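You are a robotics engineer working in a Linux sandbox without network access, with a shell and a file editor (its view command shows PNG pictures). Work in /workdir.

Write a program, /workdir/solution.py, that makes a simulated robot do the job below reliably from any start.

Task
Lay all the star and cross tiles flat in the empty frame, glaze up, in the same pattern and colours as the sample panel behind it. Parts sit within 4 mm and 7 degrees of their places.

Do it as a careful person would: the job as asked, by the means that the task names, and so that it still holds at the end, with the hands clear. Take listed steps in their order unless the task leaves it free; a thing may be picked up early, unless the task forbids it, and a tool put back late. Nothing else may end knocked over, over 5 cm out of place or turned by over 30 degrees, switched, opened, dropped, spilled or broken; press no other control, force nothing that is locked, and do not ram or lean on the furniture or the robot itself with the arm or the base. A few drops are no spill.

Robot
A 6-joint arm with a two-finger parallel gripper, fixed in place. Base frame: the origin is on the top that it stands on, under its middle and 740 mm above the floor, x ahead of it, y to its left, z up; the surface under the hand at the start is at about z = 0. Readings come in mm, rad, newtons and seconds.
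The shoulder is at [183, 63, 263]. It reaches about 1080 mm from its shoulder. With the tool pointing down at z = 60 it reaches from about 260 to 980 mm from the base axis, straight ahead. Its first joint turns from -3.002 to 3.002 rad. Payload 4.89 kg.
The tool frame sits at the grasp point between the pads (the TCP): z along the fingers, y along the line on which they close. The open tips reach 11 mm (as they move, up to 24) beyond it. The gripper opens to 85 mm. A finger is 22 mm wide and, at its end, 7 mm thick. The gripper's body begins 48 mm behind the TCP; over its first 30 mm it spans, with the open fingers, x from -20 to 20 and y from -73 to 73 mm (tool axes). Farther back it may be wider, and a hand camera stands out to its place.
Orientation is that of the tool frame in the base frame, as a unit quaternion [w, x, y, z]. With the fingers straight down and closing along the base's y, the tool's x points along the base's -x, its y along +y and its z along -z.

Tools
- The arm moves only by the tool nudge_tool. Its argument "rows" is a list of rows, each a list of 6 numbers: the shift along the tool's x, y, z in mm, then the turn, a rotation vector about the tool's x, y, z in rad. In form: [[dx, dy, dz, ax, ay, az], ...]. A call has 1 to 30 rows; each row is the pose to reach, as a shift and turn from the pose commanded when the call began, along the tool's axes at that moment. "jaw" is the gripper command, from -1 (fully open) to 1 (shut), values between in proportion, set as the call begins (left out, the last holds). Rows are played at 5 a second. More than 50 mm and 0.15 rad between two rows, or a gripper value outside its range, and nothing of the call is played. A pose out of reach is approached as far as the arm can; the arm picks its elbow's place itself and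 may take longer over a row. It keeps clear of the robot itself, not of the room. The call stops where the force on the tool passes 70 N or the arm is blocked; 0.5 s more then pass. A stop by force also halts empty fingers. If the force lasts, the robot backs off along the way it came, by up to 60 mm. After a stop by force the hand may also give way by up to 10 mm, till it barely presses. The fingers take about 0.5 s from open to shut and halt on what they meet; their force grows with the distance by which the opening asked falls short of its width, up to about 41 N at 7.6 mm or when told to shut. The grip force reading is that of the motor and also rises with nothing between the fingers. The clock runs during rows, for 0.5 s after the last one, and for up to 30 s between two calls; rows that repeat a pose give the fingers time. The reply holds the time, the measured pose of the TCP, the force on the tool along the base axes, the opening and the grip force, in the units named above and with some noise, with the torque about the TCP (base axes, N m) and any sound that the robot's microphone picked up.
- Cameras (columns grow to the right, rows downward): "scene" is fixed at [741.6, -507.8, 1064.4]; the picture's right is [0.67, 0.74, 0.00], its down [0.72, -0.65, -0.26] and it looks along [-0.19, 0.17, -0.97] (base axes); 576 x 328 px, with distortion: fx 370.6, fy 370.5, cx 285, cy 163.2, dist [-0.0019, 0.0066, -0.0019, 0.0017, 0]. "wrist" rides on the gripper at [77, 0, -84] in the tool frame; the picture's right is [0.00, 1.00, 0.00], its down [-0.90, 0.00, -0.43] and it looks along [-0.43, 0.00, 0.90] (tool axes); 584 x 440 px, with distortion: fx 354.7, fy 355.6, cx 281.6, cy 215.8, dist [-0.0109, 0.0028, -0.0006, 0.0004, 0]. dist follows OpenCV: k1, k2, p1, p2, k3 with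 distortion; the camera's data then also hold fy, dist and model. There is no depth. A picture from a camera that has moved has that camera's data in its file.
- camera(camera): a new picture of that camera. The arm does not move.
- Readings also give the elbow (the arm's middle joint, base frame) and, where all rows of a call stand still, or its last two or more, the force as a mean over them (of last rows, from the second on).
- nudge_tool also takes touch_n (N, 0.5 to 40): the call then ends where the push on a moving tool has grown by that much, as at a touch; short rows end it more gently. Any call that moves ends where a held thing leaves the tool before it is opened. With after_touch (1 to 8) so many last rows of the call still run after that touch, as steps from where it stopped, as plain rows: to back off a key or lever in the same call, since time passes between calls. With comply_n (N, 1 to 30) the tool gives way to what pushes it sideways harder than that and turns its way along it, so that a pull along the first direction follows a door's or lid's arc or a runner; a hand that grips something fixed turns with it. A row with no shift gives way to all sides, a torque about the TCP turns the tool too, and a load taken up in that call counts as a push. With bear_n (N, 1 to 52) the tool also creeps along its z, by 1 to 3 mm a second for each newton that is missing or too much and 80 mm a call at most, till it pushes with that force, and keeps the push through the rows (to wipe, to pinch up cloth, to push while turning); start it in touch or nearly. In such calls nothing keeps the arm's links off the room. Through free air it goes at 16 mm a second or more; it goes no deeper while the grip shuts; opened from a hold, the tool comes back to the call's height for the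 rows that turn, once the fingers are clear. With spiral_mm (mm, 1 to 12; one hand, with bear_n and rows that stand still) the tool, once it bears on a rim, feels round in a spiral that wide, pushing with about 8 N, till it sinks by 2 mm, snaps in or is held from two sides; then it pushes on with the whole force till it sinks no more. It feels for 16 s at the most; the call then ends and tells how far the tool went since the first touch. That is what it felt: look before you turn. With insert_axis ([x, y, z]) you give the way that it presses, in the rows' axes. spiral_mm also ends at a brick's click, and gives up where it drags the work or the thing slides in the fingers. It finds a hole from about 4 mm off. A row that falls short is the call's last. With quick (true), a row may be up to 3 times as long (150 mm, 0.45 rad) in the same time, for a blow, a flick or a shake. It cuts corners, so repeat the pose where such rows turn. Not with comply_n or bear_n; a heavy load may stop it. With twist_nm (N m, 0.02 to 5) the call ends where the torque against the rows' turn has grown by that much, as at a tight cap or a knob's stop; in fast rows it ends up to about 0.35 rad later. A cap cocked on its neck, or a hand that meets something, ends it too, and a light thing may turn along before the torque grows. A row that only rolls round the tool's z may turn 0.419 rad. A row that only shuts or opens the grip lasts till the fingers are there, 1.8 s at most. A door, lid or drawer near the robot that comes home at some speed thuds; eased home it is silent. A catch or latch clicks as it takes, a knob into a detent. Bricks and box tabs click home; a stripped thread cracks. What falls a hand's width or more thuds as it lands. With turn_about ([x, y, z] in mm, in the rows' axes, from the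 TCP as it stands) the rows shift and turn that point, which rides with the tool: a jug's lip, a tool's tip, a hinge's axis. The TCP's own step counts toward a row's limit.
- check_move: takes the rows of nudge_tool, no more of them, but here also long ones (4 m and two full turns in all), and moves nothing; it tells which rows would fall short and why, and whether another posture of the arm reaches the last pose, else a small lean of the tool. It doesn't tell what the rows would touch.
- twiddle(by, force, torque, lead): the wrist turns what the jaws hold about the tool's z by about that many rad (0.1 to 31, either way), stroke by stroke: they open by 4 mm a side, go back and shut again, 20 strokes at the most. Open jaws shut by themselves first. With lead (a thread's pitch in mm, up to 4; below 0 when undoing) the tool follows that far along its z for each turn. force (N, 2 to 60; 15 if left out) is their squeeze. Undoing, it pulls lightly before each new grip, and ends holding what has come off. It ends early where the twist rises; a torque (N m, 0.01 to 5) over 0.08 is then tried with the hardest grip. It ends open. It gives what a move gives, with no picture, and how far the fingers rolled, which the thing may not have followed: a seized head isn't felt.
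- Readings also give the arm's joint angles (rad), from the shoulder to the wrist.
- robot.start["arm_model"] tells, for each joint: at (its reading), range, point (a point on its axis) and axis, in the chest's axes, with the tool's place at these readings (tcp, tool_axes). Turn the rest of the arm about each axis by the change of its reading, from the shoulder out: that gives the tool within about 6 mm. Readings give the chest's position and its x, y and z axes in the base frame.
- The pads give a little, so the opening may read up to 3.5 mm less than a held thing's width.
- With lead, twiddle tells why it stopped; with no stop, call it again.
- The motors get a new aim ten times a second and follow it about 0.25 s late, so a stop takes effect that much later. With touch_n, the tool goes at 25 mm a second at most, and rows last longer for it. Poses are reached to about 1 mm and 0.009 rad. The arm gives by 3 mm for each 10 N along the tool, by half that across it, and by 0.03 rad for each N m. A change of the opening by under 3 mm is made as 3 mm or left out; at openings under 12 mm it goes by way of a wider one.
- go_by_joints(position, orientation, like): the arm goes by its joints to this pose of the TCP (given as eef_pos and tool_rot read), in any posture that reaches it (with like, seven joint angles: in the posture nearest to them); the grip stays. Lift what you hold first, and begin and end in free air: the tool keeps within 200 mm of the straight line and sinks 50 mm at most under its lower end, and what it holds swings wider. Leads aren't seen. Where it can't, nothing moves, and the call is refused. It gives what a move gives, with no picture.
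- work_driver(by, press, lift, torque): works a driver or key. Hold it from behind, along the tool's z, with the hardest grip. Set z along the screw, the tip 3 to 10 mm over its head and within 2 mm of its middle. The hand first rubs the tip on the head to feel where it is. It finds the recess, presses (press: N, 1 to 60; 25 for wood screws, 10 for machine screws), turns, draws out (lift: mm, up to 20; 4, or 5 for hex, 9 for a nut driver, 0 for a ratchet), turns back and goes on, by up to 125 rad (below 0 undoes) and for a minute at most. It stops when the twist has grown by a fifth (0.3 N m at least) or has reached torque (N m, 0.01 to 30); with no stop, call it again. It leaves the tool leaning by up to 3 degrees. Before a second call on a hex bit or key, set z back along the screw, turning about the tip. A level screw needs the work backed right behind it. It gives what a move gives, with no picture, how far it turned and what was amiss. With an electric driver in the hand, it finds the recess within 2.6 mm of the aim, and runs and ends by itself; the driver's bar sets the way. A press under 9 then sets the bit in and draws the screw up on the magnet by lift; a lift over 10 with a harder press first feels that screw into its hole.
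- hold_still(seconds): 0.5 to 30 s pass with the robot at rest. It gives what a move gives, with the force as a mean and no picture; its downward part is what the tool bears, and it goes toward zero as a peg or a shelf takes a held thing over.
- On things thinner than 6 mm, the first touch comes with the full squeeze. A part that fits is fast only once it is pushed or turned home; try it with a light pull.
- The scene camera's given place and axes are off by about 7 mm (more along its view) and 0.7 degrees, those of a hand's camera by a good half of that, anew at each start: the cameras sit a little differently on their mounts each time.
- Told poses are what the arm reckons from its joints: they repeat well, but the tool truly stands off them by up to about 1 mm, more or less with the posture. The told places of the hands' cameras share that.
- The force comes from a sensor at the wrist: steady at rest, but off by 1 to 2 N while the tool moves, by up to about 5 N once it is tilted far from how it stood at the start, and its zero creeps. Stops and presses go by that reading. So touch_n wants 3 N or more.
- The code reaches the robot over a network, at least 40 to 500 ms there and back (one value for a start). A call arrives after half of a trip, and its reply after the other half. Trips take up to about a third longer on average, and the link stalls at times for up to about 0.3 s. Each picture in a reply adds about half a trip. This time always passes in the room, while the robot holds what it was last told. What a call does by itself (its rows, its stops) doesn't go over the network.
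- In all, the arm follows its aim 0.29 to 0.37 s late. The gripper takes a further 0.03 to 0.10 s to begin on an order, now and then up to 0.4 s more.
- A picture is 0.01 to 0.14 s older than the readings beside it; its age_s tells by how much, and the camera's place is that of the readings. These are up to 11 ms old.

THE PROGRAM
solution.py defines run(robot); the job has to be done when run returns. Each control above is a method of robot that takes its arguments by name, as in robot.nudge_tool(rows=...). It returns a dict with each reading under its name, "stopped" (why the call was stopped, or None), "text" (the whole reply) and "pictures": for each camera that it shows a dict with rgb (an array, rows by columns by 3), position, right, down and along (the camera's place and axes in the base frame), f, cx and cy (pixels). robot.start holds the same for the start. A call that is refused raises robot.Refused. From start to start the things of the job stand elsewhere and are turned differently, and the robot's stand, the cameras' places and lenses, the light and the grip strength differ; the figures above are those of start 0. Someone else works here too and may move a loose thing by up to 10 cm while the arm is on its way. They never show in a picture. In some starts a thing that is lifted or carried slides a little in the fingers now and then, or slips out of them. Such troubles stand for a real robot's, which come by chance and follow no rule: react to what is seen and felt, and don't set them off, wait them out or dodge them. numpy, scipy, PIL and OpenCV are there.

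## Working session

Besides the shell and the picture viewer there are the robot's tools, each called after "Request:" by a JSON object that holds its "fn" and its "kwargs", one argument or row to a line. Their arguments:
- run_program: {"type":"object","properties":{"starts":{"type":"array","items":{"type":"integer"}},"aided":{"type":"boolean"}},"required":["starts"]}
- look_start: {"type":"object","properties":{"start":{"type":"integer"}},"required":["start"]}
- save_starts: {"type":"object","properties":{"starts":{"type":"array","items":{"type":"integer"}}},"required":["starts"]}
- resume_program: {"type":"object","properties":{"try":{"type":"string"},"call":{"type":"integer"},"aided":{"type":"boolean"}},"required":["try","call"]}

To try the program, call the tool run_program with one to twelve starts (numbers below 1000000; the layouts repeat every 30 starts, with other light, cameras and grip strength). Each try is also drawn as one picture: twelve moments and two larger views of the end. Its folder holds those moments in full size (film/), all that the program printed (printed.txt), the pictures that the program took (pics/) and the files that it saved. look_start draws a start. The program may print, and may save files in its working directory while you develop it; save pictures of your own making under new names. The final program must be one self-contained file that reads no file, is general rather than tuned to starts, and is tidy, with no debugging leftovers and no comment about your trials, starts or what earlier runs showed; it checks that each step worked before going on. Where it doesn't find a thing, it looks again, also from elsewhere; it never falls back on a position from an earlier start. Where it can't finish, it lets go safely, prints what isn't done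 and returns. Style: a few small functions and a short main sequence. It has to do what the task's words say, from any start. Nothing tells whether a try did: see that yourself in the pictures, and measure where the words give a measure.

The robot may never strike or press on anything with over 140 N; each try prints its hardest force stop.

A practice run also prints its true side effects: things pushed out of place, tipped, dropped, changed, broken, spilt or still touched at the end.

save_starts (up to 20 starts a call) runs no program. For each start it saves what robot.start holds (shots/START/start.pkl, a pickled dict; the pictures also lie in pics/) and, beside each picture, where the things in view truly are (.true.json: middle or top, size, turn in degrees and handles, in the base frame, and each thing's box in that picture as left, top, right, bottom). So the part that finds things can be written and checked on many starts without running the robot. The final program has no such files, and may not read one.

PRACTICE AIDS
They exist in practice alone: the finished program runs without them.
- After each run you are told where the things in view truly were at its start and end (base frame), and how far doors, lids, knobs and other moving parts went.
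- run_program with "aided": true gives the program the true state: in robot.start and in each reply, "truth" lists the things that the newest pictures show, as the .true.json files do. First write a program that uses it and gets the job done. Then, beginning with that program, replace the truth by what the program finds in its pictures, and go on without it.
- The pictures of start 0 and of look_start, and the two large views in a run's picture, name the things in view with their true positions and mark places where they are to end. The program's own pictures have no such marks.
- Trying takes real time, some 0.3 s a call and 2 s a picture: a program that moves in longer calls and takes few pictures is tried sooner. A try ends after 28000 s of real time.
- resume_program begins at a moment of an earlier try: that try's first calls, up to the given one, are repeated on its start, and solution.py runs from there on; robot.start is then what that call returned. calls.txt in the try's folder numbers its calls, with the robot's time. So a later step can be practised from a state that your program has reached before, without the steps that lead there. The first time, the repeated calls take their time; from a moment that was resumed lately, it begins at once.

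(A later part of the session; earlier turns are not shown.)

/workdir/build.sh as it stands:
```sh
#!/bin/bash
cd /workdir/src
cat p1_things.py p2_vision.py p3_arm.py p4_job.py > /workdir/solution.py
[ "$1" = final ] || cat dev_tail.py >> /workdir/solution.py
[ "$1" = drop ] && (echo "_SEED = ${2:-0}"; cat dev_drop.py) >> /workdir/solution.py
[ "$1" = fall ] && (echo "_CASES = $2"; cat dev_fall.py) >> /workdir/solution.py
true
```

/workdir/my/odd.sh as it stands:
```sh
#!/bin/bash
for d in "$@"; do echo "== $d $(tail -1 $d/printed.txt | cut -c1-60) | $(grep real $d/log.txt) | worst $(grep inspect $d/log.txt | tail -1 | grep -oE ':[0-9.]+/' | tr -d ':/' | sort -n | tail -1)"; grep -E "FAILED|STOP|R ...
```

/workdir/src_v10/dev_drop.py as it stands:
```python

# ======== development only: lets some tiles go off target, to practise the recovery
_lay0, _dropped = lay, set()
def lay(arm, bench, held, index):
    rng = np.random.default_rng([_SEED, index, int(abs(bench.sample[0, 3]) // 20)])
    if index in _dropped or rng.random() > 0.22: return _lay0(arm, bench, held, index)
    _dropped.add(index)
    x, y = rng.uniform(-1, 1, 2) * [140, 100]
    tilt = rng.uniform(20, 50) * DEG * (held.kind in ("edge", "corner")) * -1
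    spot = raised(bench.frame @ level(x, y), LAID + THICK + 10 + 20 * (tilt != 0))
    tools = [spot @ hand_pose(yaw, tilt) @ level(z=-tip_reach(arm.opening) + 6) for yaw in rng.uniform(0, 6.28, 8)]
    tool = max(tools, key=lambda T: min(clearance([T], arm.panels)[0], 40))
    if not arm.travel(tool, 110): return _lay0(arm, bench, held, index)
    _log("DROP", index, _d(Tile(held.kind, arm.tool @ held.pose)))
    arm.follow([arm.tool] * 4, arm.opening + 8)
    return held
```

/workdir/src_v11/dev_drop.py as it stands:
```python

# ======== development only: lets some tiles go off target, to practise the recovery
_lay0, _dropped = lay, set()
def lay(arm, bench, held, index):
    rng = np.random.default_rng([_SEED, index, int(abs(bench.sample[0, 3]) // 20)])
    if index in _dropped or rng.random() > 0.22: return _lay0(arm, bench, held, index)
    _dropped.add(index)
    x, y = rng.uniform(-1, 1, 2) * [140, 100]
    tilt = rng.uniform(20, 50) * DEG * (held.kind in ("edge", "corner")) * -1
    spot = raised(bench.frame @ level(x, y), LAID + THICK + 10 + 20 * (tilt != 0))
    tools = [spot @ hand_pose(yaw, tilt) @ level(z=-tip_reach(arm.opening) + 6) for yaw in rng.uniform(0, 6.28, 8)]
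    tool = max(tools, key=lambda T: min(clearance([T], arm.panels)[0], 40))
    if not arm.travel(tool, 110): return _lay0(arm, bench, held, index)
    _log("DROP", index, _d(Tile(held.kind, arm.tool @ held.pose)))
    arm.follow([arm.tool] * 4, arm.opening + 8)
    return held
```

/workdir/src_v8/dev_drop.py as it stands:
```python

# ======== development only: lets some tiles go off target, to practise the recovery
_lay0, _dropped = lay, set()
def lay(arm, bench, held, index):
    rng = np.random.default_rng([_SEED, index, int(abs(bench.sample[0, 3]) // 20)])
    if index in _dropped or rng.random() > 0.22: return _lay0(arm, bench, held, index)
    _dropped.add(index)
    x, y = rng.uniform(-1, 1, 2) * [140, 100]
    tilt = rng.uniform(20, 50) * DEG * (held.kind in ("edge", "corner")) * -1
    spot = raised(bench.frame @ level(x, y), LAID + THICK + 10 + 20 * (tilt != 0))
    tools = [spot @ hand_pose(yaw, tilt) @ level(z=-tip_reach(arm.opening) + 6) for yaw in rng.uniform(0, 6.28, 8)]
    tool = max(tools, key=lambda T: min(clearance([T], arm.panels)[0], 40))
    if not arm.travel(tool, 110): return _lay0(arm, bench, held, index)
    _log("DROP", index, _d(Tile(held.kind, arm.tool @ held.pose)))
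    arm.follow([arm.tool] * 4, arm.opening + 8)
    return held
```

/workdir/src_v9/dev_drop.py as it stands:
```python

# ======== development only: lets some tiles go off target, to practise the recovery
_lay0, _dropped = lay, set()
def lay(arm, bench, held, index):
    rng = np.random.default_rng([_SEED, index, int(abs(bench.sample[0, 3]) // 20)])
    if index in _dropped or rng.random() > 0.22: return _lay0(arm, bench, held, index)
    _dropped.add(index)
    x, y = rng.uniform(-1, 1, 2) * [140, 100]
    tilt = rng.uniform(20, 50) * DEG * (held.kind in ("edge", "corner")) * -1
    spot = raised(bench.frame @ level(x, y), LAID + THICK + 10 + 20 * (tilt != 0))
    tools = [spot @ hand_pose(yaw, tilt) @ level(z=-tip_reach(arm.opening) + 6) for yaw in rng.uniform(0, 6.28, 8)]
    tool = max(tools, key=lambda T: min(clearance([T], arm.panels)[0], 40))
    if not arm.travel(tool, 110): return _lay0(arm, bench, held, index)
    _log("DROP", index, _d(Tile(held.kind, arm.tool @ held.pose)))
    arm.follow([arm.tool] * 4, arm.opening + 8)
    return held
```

```bash
cd /workdir && cp my/solution_final_v11.py solution.py; for s in 8 13 16 20 23 29; do echo "== $s drops $(grep -c DROP runs/044_start$s/log.txt) fallen $(grep -c FALLEN runs/044_start$s/log.txt)"; grep  "None$\|FAILED\|NEIGH\|SLID\|STOP\|survey\|REFOUND\|calib\|LOOK_FOR.*-> {'" runs/044_start$s/log.txt | sed -E "s/'[a-z]+@\[[^]]*\] y[-0-9.]* s0.0',? ?/F /g; s/the commanded pose[^[]*//; s/the force on the tool changed by as much as was asked/touch/" | cut -c1-170; done
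```

```text
== 8 drops 6 fallen 5
[9 19s] calib [ 2.4  2.3  4.4 -5.6  1.5 -1.3] [478.3 210.    0. ] -1.37 0.99 4
[25 54s] survey 18 {}
[30 62s] STOP stopped in row 6: touch; [596.7, 343.2, 48.5] [-0.3, 0.8, 1.2] 22.0
[32 66s]   grasp FAILED [596.8 343.1  98.6]
[37 73s] STOP stopped in row 8: touch; [596.3, 343.3, 43.4] [-0.7, 0.3, 0.8] 16.8
[39 76s]   grasp FAILED [595.9 343.4  93.7]
[49 92s] FRAME REFOUND False [458.4 232.6  -0. ] -2.1
[210 380s] STOP stopped in row 3: the held thing left the tool; [575.7, 378.7, 90.1] [0.5, 0.8, 0.0] 23.2
[227 444s] STOP stopped in row 19: touch; [672.0, 381.4, 35.1] [0.2, 0.6, 0.4] 34.4
[241 495s] STOP stopped in row 19: touch; [689.6, 283.2, 37.1] [-0.4, 1.6, 2.9] 19.2
[311 640s]   LAY FAILED 7 21.2
[461 918s] STOP stopped in row 5: the held thing left the tool; [440.2, 136.8, 62.2] [1.2, 0.8, -0.8] 63.2
[462 919s]   LAY FAILED 16 63.2
== 13 drops 1 fallen 1
[8 15s] calib [-3.4  0.1  5.7 -3.   0.8 -2.5] [194.  563.1   0. ] 46.63 0.97 4
[20 38s] survey 18 {}
[298 560s] STOP stopped in row 6: the held thing left the tool; [70.1, 571.8, 61.7] [0.6, -0.5, 0.1] 63.4
[299 561s]   LAY FAILED 14 63.4
[312 581s] STOP stopped in row 6: the held thing left the tool; [124.4, 580.4, 62.0] [0.2, -0.1, -0.2] 63.4
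[313 582s]   LAY FAILED 14 63.4
== 16 drops 7 fallen 5
[8 14s] calib [ 0.6 -6.2 -8.7 -3.  -3.4  2.2] [ 562.8 -176.6    0. ] 136.11 0.99 4
[21 42s] survey 18 {}
[372 756s] STOP stopped in row 18: touch; [401.4, -231.2, 40.7] [1.0, -1.9, 0.6] 21.2
== 20 drops 6 fallen 8
[9 18s] calib [ 1.3  0.1 -3.2 -3.6 -4.1  4. ] [ 290.2 -535.2    0. ] 93.52 1.0 4
[22 48s] survey 18 {}
[77 181s] STOP stopped in row 19: touch; [430.0, -511.5, 36.3] [-1.6, -5.0, 1.6] 9.4
[148 369s] STOP stopped in row 19: touch; [434.5, -455.7, 37.0] [-1.6, -5.2, 0.8] 21.3
== 23 drops 4 fallen 5
[8 16s] calib [-1.2  0.1  1.   3.1  4.5  7.1] [525.4 259.    0. ] 1.84 0.97 4
[20 44s] survey 18 {}
[45 119s]   grasp FAILED [682.3 115.   79.1]
[236 565s] STOP stopped in row 19: touch; [470.5, 86.7, 57.0] [0.3, -0.9, 0.8] 14.0
== 29 drops 6 fallen 4
[23 36s] calib [-1.4 -2.8 -4.3  4.3  7.5  0.1] [ 269.9 -528.2    0. ] 88.74 0.98 4
[34 59s] survey 18 {}
```

```bash
cd /workdir && rm -rf src_v12 && cp -r src src_v12 && ./build.sh drop 2 && python3 -c "import solution"
```

```text
(no output)
```

Request:
{"fn": "run_program", "kwargs": {
  "starts": [0,4,10,15,19,26]
}}

```text
start 0: the program ran to its end; ended at 1238 s after 528 calls; force stops 0; side effects: none; picture: runs/045_start0/film.png
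truly, at the start (base frame, mm): tile frame middle [542.0, -233.0, 13.0], turned 0.0 degrees; corner tile middle [417.0, -47.0, 7.0], turned -16.0 degrees; corner tile middle [498.0, -92.0, 7.0], turned 12.0 degrees; corner tile middle [571.0, -81.0, 7.0], turned 14.0 degrees; corner tile middle [634.0, -82.0, 7.0], turned -7.0 degrees; edge tile middle [754.0, -231.0, 7.0], turned -10.0 degrees; edge tile middle [743.0, -134.0, 7.0], turned -5.0 degrees; edge tile middle [732.0, -27.0, 7.0], turned 9.0 degrees; edge tile middle [851.0, -218.0, 7.0], turned 17.0 degrees; edge tile middle [900.0, -132.0, 7.0], turned 11.0 degrees; edge tile middle [849.0, -48.0, 7.0], turned -74.0 degrees; white star tile middle [187.0, -188.0, 7.0], turned -3.0 degrees; yellow star tile middle [328.0, -373.0, 7.0], turned -11.0 degrees; blue star tile middle [314.0, -84.0, 7.0], turned 9.0 degrees; blue star tile middle [187.0, -334.0, 7.0], turned -7.0 degrees; yellow star tile middle [201.0, -49.0, 7.0], turned -9.0 degrees
truly, at the end (base frame, mm): tile frame middle [542.0, -233.0, 13.0], turned 0.0 degrees; corner tile middle [641.0, -171.0, 23.0], turned -179.0 degrees; corner tile middle [442.0, -294.0, 23.0], turned 0.0 degrees; corner tile middle [442.0, -174.0, 23.0], turned -90.0 degrees; corner tile middle [643.0, -293.0, 23.0], turned 90.0 degrees; edge tile middle [546.0, -353.0, 13.0], turned -148.0 degrees; edge tile middle [442.0, -234.0, 23.0], turned -90.0 degrees; edge tile middle [503.0, -293.0, 23.0], turned 0.0 degrees; edge tile middle [501.0, -173.0, 23.0], turned -180.0 degrees; edge tile middle [581.0, -173.0, 23.0], turned -180.0 degrees; edge tile middle [582.0, -292.0, 23.0], turned 1.0 degrees; white star tile middle [462.0, -273.0, 23.0], turned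 46.0 degrees; yellow star tile middle [542.0, -192.0, 23.0], turned 45.0 degrees; blue star tile middle [622.0, -272.0, 23.0], turned 0.0 degrees; blue star tile middle [461.0, -194.0, 23.0], turned 90.0 degrees; yellow star tile middle [542.0, -273.0, 23.0], turned 0.0 degrees
Not done: these tiles aren't in their places: edge

start 4: the program ran to its end; ended at 1207 s after 560 calls; force stops 0; side effects: none; picture: runs/045_start4/film.png
truly, at the start (base frame, mm): tile frame middle [533.0, -269.0, 13.0], turned 2.0 degrees; corner tile middle [424.0, -64.0, 7.0], turned -15.0 degrees; corner tile middle [503.0, -87.0, 7.0], turned -135.0 degrees; corner tile middle [648.0, -129.0, 7.0], turned 7.0 degrees; corner tile middle [589.0, -40.0, 7.0], turned -35.0 degrees; edge tile middle [744.0, -220.0, 7.0], turned 8.0 degrees; edge tile middle [756.0, -128.0, 7.0], turned -11.0 degrees; edge tile middle [757.0, -22.0, 7.0], turned 14.0 degrees; edge tile middle [852.0, -226.0, 7.0], turned -8.0 degrees; edge tile middle [892.0, -116.0, 7.0], turned 19.0 degrees; edge tile middle [862.0, -37.0, 7.0], turned 13.0 degrees; white star tile middle [205.0, -186.0, 7.0], turned 2.0 degrees; yellow star tile middle [313.0, -351.0, 7.0], turned -24.0 degrees; blue star tile middle [322.0, -55.0, 7.0], turned 18.0 degrees; blue star tile middle [173.0, -289.0, 7.0], turned -11.0 degrees; yellow star tile middle [205.0, -82.0, 7.0], turned 5.0 degrees
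truly, at the end (base frame, mm): tile frame middle [533.0, -269.0, 13.0], turned 2.0 degrees; corner tile middle [431.0, -213.0, 23.0], turned -88.0 degrees; corner tile middle [637.0, -325.0, 23.0], turned 93.0 degrees; corner tile middle [632.0, -205.0, 23.0], turned -178.0 degrees; corner tile middle [435.0, -334.0, 23.0], turned 2.0 degrees; edge tile middle [570.0, -207.0, 23.0], turned -178.0 degrees; edge tile middle [433.0, -274.0, 23.0], turned -87.0 degrees; edge tile middle [577.0, -327.0, 23.0], turned 2.0 degrees; edge tile middle [497.0, -331.0, 23.0], turned 2.0 degrees; edge tile middle [491.0, -211.0, 23.0], turned -178.0 degrees; edge tile middle [634.0, -265.0, 23.0], turned 93.0 degrees; white star tile middle [455.0, -312.0, 23.0], turned 2.0 degrees; yellow star tile middle [532.0, -228.0, 23.0], turned 2.0 degrees; blue star tile middle [615.0, -305.0, 23.0], turned 2.0 degrees; blue star tile middle [453.0, -233.0, 23.0], turned -43.0 degrees; yellow star tile middle [535.0, -309.0, 23.0], turned 2.0 degrees
All tiles lie in the frame as in the sample.

start 10: the program ran to its end; ended at 1163 s after 544 calls; force stops 0; side effects: none; picture: runs/045_start10/film.png
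truly, at the start (base frame, mm): tile frame middle [524.0, 210.0, 13.0], turned 0.0 degrees; corner tile middle [435.0, 396.0, 7.0], turned 3.0 degrees; corner tile middle [489.0, 384.0, 7.0], turned 0.0 degrees; corner tile middle [546.0, 395.0, 7.0], turned -163.0 degrees; corner tile middle [629.0, 379.0, 7.0], turned 126.0 degrees; edge tile middle [741.0, 246.0, 7.0], turned -10.0 degrees; edge tile middle [750.0, 313.0, 7.0], turned 10.0 degrees; edge tile middle [720.0, 389.0, 7.0], turned 171.0 degrees; edge tile middle [865.0, 258.0, 7.0], turned -30.0 degrees; edge tile middle [868.0, 338.0, 7.0], turned 5.0 degrees; edge tile middle [747.0, 500.0, 7.0], turned -18.0 degrees; white star tile middle [185.0, 256.0, 7.0], turned 8.0 degrees; yellow star tile middle [314.0, 152.0, 7.0], turned -14.0 degrees; blue star tile middle [329.0, 398.0, 7.0], turned 5.0 degrees; blue star tile middle [205.0, 73.0, 7.0], turned 13.0 degrees; yellow star tile middle [215.0, 402.0, 7.0], turned -8.0 degrees
truly, at the end (base frame, mm): tile frame middle [524.0, 210.0, 13.0], turned 0.0 degrees; corner tile middle [626.0, 150.0, 23.0], turned 91.0 degrees; corner tile middle [623.0, 272.0, 23.0], turned 179.0 degrees; corner tile middle [423.0, 270.0, 23.0], turned -90.0 degrees; corner tile middle [424.0, 149.0, 23.0], turned 0.0 degrees; edge tile middle [423.0, 209.0, 23.0], turned -89.0 degrees; edge tile middle [563.0, 271.0, 23.0], turned -180.0 degrees; edge tile middle [485.0, 150.0, 23.0], turned 0.0 degrees; edge tile middle [483.0, 271.0, 23.0], turned 180.0 degrees; edge tile middle [624.0, 210.0, 23.0], turned 89.0 degrees; edge tile middle [565.0, 150.0, 23.0], turned 0.0 degrees; white star tile middle [444.0, 169.0, 23.0], turned -45.0 degrees; yellow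 star tile middle [522.0, 252.0, 23.0], turned 1.0 degrees; blue star tile middle [604.0, 171.0, 23.0], turned -45.0 degrees; blue star tile middle [444.0, 249.0, 23.0], turned -90.0 degrees; yellow star tile middle [524.0, 170.0, 23.0], turned -45.0 degrees
All tiles lie in the frame as in the sample.

start 15: the program ran to its end; ended at 1326 s after 586 calls; force stops 0; side effects: none; picture: runs/045_start15/film.png
truly, at the start (base frame, mm): tile frame middle [305.0, 528.0, 13.0], turned 93.0 degrees; corner tile middle [156.0, 403.0, 7.0], turned 104.0 degrees; corner tile middle [158.0, 487.0, 7.0], turned 98.0 degrees; corner tile middle [154.0, 570.0, 7.0], turned 107.0 degrees; corner tile middle [136.0, 677.0, 7.0], turned 98.0 degrees; edge tile middle [354.0, 757.0, 7.0], turned 96.0 degrees; edge tile middle [288.0, 727.0, 7.0], turned 90.0 degrees; edge tile middle [197.0, 742.0, 7.0], turned 85.0 degrees; edge tile middle [297.0, 905.0, 7.0], turned 91.0 degrees; edge tile middle [216.0, 849.0, 7.0], turned 74.0 degrees; edge tile middle [54.0, 794.0, 7.0], turned 72.0 degrees; white star tile middle [294.0, 187.0, 7.0], turned 90.0 degrees; yellow star tile middle [503.0, 362.0, 7.0], turned 81.0 degrees; blue star tile middle [179.0, 316.0, 7.0], turned 88.0 degrees; blue star tile middle [425.0, 170.0, 7.0], turned 66.0 degrees; yellow star tile middle [191.0, 164.0, 7.0], turned 106.0 degrees
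truly, at the end (base frame, mm): tile frame middle [305.0, 528.0, 13.0], turned 93.0 degrees; corner tile middle [360.0, 632.0, 23.0], turned -177.0 degrees; corner tile middle [240.0, 626.0, 23.0], turned -86.0 degrees; corner tile middle [372.0, 431.0, 23.0], turned 94.0 degrees; corner tile middle [116.0, 648.0, 0.0], turned 114.0 degrees; edge tile middle [369.0, 491.0, 23.0], turned 93.0 degrees; edge tile middle [248.0, 485.0, 23.0], turned -87.0 degrees; edge tile middle [312.0, 427.0, 23.0], turned 3.0 degrees; edge tile middle [244.0, 565.0, 23.0], turned -87.0 degrees; edge tile middle [364.0, 571.0, 23.0], turned 93.0 degrees; edge tile middle [421.0, 570.0, 13.0], turned -19.0 degrees; white star tile middle [351.0, 450.0, 23.0], turned 139.0 degrees; yellow star tile middle [266.0, 525.0, 23.0], turned 94.0 degrees; blue star tile middle [342.0, 610.0, 23.0], turned 93.0 degrees; blue star tile middle [273.0, 444.0, 23.0], turned 94.0 degrees; yellow star tile middle [346.0, 530.0, 23.0], turned 138.0 degrees
Not done: these tiles aren't in their places: corner, edge

start 19: the program ran to its end; ended at 1076 s after 531 calls; force stops 0; side effects: none; picture: runs/045_start19/film.png
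truly, at the start (base frame, mm): tile frame middle [249.0, -488.0, 13.0], turned -91.0 degrees; corner tile middle [457.0, -363.0, 7.0], turned -88.0 degrees; corner tile middle [400.0, -424.0, 7.0], turned 178.0 degrees; corner tile middle [469.0, -478.0, 7.0], turned -87.0 degrees; corner tile middle [402.0, -591.0, 7.0], turned 72.0 degrees; edge tile middle [298.0, -709.0, 7.0], turned -87.0 degrees; edge tile middle [374.0, -708.0, 7.0], turned -106.0 degrees; edge tile middle [506.0, -694.0, 7.0], turned -94.0 degrees; edge tile middle [293.0, -855.0, 7.0], turned -87.0 degrees; edge tile middle [381.0, -836.0, 7.0], turned -105.0 degrees; edge tile middle [462.0, -846.0, 7.0], turned -90.0 degrees; white star tile middle [301.0, -142.0, 7.0], turned -88.0 degrees; yellow star tile middle [144.0, -267.0, 7.0], turned -92.0 degrees; blue star tile middle [431.0, -268.0, 7.0], turned -87.0 degrees; blue star tile middle [183.0, -160.0, 7.0], turned -99.0 degrees; yellow star tile middle [429.0, -153.0, 7.0], turned -80.0 degrees
truly, at the end (base frame, mm): tile frame middle [249.0, -488.0, 13.0], turned -91.0 degrees; corner tile middle [309.0, -387.0, 23.0], turned 178.0 degrees; corner tile middle [307.0, -590.0, 23.0], turned 89.0 degrees; corner tile middle [187.0, -588.0, 23.0], turned -1.0 degrees; corner tile middle [190.0, -387.0, 23.0], turned -91.0 degrees; edge tile middle [250.0, -388.0, 23.0], turned 179.0 degrees; edge tile middle [189.0, -448.0, 23.0], turned -91.0 degrees; edge tile middle [188.0, -527.0, 23.0], turned -91.0 degrees; edge tile middle [308.0, -529.0, 23.0], turned 89.0 degrees; edge tile middle [309.0, -449.0, 23.0], turned 89.0 degrees; edge tile middle [247.0, -587.0, 23.0], turned -2.0 degrees; white star tile middle [286.0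, -568.0, 23.0], turned -91.0 degrees; yellow star tile middle [209.0, -488.0, 23.0], turned -91.0 degrees; blue star tile middle [207.0, -567.0, 23.0], turned -136.0 degrees; blue star tile middle [289.0, -410.0, 23.0], turned -90.0 degrees; yellow star tile middle [289.0, -489.0, 23.0], turned -135.0 degrees
All tiles lie in the frame as in the sample.

start 26: the program ran to its end; ended at 1176 s after 541 calls; force stops 0; side effects: none; picture: runs/045_start26/film.png
truly, at the start (base frame, mm): tile frame middle [190.0, 557.0, 13.0], turned 41.0 degrees; corner tile middle [-14.0, 608.0, 7.0], turned 30.0 degrees; corner tile middle [43.0, 644.0, 7.0], turned 45.0 degrees; corner tile middle [105.0, 704.0, 7.0], turned 18.0 degrees; corner tile middle [137.0, 786.0, 7.0], turned 51.0 degrees; edge tile middle [333.0, 711.0, 7.0], turned 68.0 degrees; edge tile middle [274.0, 779.0, 7.0], turned 35.0 degrees; edge tile middle [198.0, 833.0, 7.0], turned 44.0 degrees; edge tile middle [395.0, 816.0, 7.0], turned 77.0 degrees; edge tile middle [324.0, 874.0, 7.0], turned 52.0 degrees; edge tile middle [293.0, 949.0, 7.0], turned 26.0 degrees; white star tile middle [-92.0, 349.0, 7.0], turned 63.0 degrees; yellow star tile middle [90.0, 363.0, 7.0], turned 42.0 degrees; blue star tile middle [-68.0, 519.0, 7.0], turned 47.0 degrees; blue star tile middle [98.0, 210.0, 7.0], turned 11.0 degrees; yellow star tile middle [-220.0, 475.0, 7.0], turned 155.0 degrees
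truly, at the end (base frame, mm): tile frame middle [190.0, 557.0, 13.0], turned 41.0 degrees; corner tile middle [226.0, 668.0, 23.0], turned -139.0 degrees; corner tile middle [306.0, 577.0, 23.0], turned 131.0 degrees; corner tile middle [154.0, 445.0, 23.0], turned 44.0 degrees; corner tile middle [75.0, 536.0, 23.0], turned -49.0 degrees; edge tile middle [120.0, 576.0, 23.0], turned -139.0 degrees; edge tile middle [115.0, 490.0, 23.0], turned -49.0 degrees; edge tile middle [201.0, 485.0, 23.0], turned 41.0 degrees; edge tile middle [261.0, 538.0, 23.0], turned 41.0 degrees; edge tile middle [180.0, 628.0, 23.0], turned -139.0 degrees; edge tile middle [266.0, 623.0, 23.0], turned 131.0 degrees; white star tile middle [157.0, 474.0, 23.0], turned 41.0 degrees; yellow star tile middle [165.0, 587.0, 23.0], turned 41.0 degrees; blue star tile middle [278.0, 580.0, 23.0], turned -4.0 degrees; blue star tile middle [104.0, 535.0, 23.0], turned 42.0 degrees; yellow star tile middle [217.0, 527.0, 23.0], turned 85.0 degrees
All tiles lie in the frame as in the sample.
```

```bash
cd /workdir; cp my/solution_final_v11.py solution.py; for s in 0 15; do echo "== $s"; grep -v "  held \[\| ok \|calib\|sample\|inspect\|CAN TOP" runs/045_start$s/log.txt | grep -v "grasp cost.*direct True" | sed -E "s/'[a-z]+@\[[^]]*\] y[-0-9.]* s0.0',? ?/F /g; s/the commanded pose[^[]*//; s/the force on the tool changed by as much as was asked/touch/; s/ +/ /g" | cut -c1-150 > my/o$s.txt; wc -l my/o$s.txt; done; grep -n "DROP" my/o0.txt my/o15.txt; (OMP_NUM_THREADS=1 OPENBLAS_NUM_THREADS=1 nohup python3 my/t78.py runs/045_start0 runs/045_start15 > my/t78.out 2>&1 &)
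```

```text
== 0
72 my/o0.txt
== 15
97 my/o15.txt
my/o0.txt:2:[28 74s] DROP 0 corner@[ 374.9 -254.6 83.5] y-16.2 s36.7
my/o0.txt:12:[81 264s] DROP 1 corner@[ 484.2 -147.9 80.7] y-33.0 s50.8
my/o0.txt:15:[124 356s] DROP 9 edge@[ 495.4 -343.4 64.3] y-73.3 s37.4
my/o0.txt:29:[207 541s] DROP 4 edge@[ 492.3 -178.3 49.7] y-5.3 s48.9
my/o0.txt:33:[225 580s] DROP 8 edge@[ 643.9 -122.9 81.8] y14.3 s27.7
my/o0.txt:36:[256 645s] DROP 3 corner@[ 714.4 -188.9 80. ] y134.8 s37.9
my/o0.txt:54:[452 1073s] DROP 15 blue@[ 382.1 -254.4 75.9] y103.7 s26.1
my/o15.txt:2:[41 78s] DROP 1 corner@[238.1 378.9 81. ] y6.8 s52.2
my/o15.txt:10:[83 198s] DROP 2 corner@[198.7 387.4 76.9] y-64.9 s40.2
my/o15.txt:18:[153 357s] DROP 3 corner@[231.4 622.6 73.5] y133.1 s34.4
my/o15.txt:41:[228 617s] DROP 9 edge@@[384.5 585.9 78.1] low54.5 tip61 down90 n113
my/o15.txt:56:[370 950s] DROP 7 edge@[402.9 578. 89.4] y3.3 s40.3
```

```bash
cd /workdir && sed -n '15,28p;60,72p' my/o0.txt; echo; sed -n '18,40p;56,66p' my/o15.txt
```

```text
[124 356s] DROP 9 edge@[ 495.4 -343.4 64.3] y-73.3 s37.4
[128 363s] LOOK_FOR [ 504.7 -339.9 129.7] {'edge': 1} -> {} ['edge@[ 532.3 -347.1 28. ] y-146.5 s43.4']
[128 363s] edge@[ 750.6 -250.5 14. ] y-9.6 s0.0 -> 9 OPEN 
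[136 378s] CLOSE edge@[ 532.4 -347.1 28.8] y-146.4 s43.3 -> edge@[ 532.5 -347.2 27.5] y-146.1 s43.0
[136 378s] WAY OUT [ -0. -16. 0.]
[140 390s] STOP stopped in row 9: touch; [546.3, -371.2, 39.5] [-0.8, -0.1, 1.1] 0.0
[143 397s] SLID edge@[ 532.5 -347.2 27.5] y-146.1 s43.0
[149 407s] LOOK_FOR [ 546.2 -387.1 80. ] {'edge': 1} -> {} [F 'edge@[ 533.6 -342.6 20.7] y-144.9 s25.6']
[149 407s] edge@[ 532.4 -347.1 28.8] y-146.4 s43.3 -> 8 OPEN 
[153 418s] CLOSE edge@[ 533.6 -342.6 20.7] y-144.9 s25.6 -> edge@[ 532.4 -346.6 28.1] y-146.5 s43.2
[153 418s] WAY OUT [ -0. -16. 0.]
[153 418s] grasp FAILED [ 603. -390.9 112.4]
[153 418s] NEIGHBOUR of edge@[ 532.4 -346.6 28.1] y-146.5 s43.2 edge@[ 532.4 -346.6 28.1] y-146.5 s43.2
[153 418s] edge@[ 533.6 -342.6 20.7] y-144.9 s25.6 -> 8 OPEN 
[487 1153s] yellow@[201.2 -48.9 14. ] y36.5 s0.0 -> 13 OPEN 
[509 1196s] CLOSE edge@[ 531.1 -344.4 32.1] y-148.2 s43.4 -> edge@[ 532.4 -346.6 28.5] y-147.2 s44.5
[509 1196s] WAY OUT [ -0. -16. 0.]
[509 1196s] grasp FAILED [ 623. -309.4 88.8]
[509 1196s] NEIGHBOUR of edge@[ 532.4 -346.6 28.5] y-147.2 s44.5 edge@[ 532.4 -346.6 28.5] y-147.2 s44.5
[509 1196s] edge@[ 531.1 -344.4 32.1] y-148.2 s43.4 -> 6 OPEN 
[513 1204s] CLOSE edge@[ 532.4 -346.6 28.5] y-147.2 s44.5 -> edge@[ 532.2 -346.4 28.5] y-147.2 s44.6
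[513 1204s] WAY OUT [ -0. -16. 0.]
[517 1216s] STOP stopped in row 8: touch; [551.4, -371.2, 39.7] [-0.5, -0.3, 2.4] 0.0
[520 1223s] SLID edge@[ 532.2 -346.4 28.5] y-147.2 s44.6
[524 1230s] LOOK_FOR [ 550.9 -386.6 84.7] {'edge': 1} -> {} ['edge@[ 532.6 -342.7 22. ] y-145.5 s26.5']
[524 1230s] edge@[ 532.4 -346.6 28.5] y-147.2 s44.5 -> 6 OPEN 
[528 1237s] real 1038 cpu 111

[153 357s] DROP 3 corner@[231.4 622.6 73.5] y133.1 s34.4
[157 361s] LOOK_FOR [205.2 606.6 114.4] {'corner': 1} -> {} [F 'corner@@[118. 646.9 13.1] low5.0 tip93 down42 n-155']
[157 361s] corner@[158.7 659.9 14. ] y97.5 s0.0 -> 3 OPEN 
[165 375s] FALLEN corner@@[118. 646.9 13.1] low5.0 tip93 down42 n-155 -> corner@@[115.9 647.4 6.3] low-0.0 tip90 down45 n-156
[169 404s] STOP stopped in row 11: touch; [106.2, 642.8, 47.5] [0.9, -1.1, 0.5] 0.0
[173 408s] LOOK_FOR [105.6 643.1 98.2] {'corner': 1} -> {} [F F 'corner@@[118.7 648.7 10. ] low2.7 tip92 down43 n25']
[177 419s] FALLEN corner@@[118.7 648.7 10. ] low2.7 tip92 down43 n25 -> None
[179 433s] LOOK_FOR [125.1 651.6 9.8] {'corner': 1} -> {} [F F 'corner@@[115.6 651. 24. ] low8.3 tip91 down23 n-155']
[183 444s] FALLEN corner@@[115.6 651. 24. ] low8.3 tip91 down23 n-155 -> corner@@[116.1 647.8 6.3] low-0.0 tip90 down45 n-155
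[187 469s] STOP stopped in row 11: touch; [107.3, 643.3, 46.4] [1.3, -1.9, 0.7] 0.0
[191 473s] LOOK_FOR [106.6 643.8 96.4] {'corner': 1} -> {} [F F 'corner@@[116.8 651.7 22.5] low7.0 tip91 down67 n24']
[195 484s] FALLEN corner@@[116.8 651.7 22.5] low7.0 tip91 down67 n24 -> corner@@[116. 647.8 6.3] low-0.0 tip90 down45 n-156
[199 508s] STOP stopped in row 10: touch; [106.4, 643.8, 47.3] [1.6, -1.4, 1.2] 0.0
[203 512s] LOOK_FOR [105.5 643.5 97.1] {'corner': 1} -> {} [F F 'corner@@[116.6 651.3 21.6] low7.2 tip92 down63 n25']
[207 523s] FALLEN corner@@[116.6 651.3 21.6] low7.2 tip92 down63 n25 -> corner@@[116. 647.6 6.3] low-0.0 tip90 down45 n-155
[207 523s] grasp FAILED [137.1 666. 138.7]
[209 542s] LOOK_FOR [137.1 666. 138.7] {'corner': 1} -> {} [F F 'corner@@[116.2 651.4 21.1] low5.8 tip91 down24 n-154']
[213 552s] FALLEN corner@@[116.2 651.4 21.1] low5.8 tip91 down24 n-154 -> corner@@[115.9 647.8 6.3] low0.0 tip90 down45 n-156
[213 552s] grasp FAILED [209.7 655.1 94.7]
[215 571s] LOOK_FOR [209.7 655.1 94.7] {'corner': 1} -> {} [F F 'corner@@[118.9 648.4 15. ] low7.8 tip92 down44 n-157']
[219 579s] FALLEN corner@@[118.9 648.4 15. ] low7.8 tip92 down44 n-157 -> corner@@[116. 647.6 6.3] low-0.0 tip90 down45 n-156
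[219 579s] grasp FAILED [212.4 651.2 88.3]
[221 597s] LOOK_FOR [212.4 651.2 88.3] {'corner': 1} -> {} [F F 'corner@@[119.7 648.6 16.6] low8.1 tip92 down41 n-156']
[370 950s] DROP 7 edge@[402.9 578. 89.4] y3.3 s40.3
[374 955s] LOOK_FOR [400.9 607.6 124.9] {'edge': 1} -> {} ['edge@[429.6 562.3 26.2] y-20.6 s42.7']
[374 955s] edge@[ 74.9 787.7 14. ] y72.1 s0.0 -> 7 OPEN 
[382 967s] CLOSE edge@[428.9 562.6 29.3] y-20.9 s43.1 -> edge@[429.4 562.7 27.3] y-20.6 s42.8
[382 967s] WAY OUT [20. 0. 0.]
[389 986s] SLID edge@[429.4 562.7 27.3] y-20.6 s42.8
[395 992s] LOOK_FOR [457.4 591.7 74.8] {'edge': 1} -> {} ['edge@[428. 558.9 27.3] y-19.3 s44.7']
[395 992s] edge@[428.9 562.6 29.3] y-20.9 s43.1 -> 7 OPEN 
[399 997s] CLOSE edge@[428. 558.9 27.3] y-19.3 s44.7 -> edge@[428.2 559.6 27.9] y-19.5 s45.4
[399 997s] WAY OUT [20. 0. 0.]
[399 997s] grasp FAILED [463.6 547.7 141.1]
```

```bash
cd /workdir && cat my/t78.out; ls my/ds | tail -5; wc -l src/*.py; cat build.sh
```

```text
043_start13.pkl
043_start2.pkl
043_start20.pkl
043_start27.pkl
043_start5.pkl
   20 src/dev_drop.py
   32 src/dev_fall.py
   74 src/dev_tail.py
  294 src/p1_things.py
  336 src/p2_vision.py
  264 src/p3_arm.py
  848 src/p4_job.py
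 1868 total
#!/bin/bash
cd /workdir/src
cat p1_things.py p2_vision.py p3_arm.py p4_job.py > /workdir/solution.py
[ "$1" = final ] || cat dev_tail.py >> /workdir/solution.py
[ "$1" = drop ] && (echo "_SEED = ${2:-0}"; cat dev_drop.py) >> /workdir/solution.py
[ "$1" = fall ] && (echo "_CASES = $2"; cat dev_fall.py) >> /workdir/solution.py
true
```

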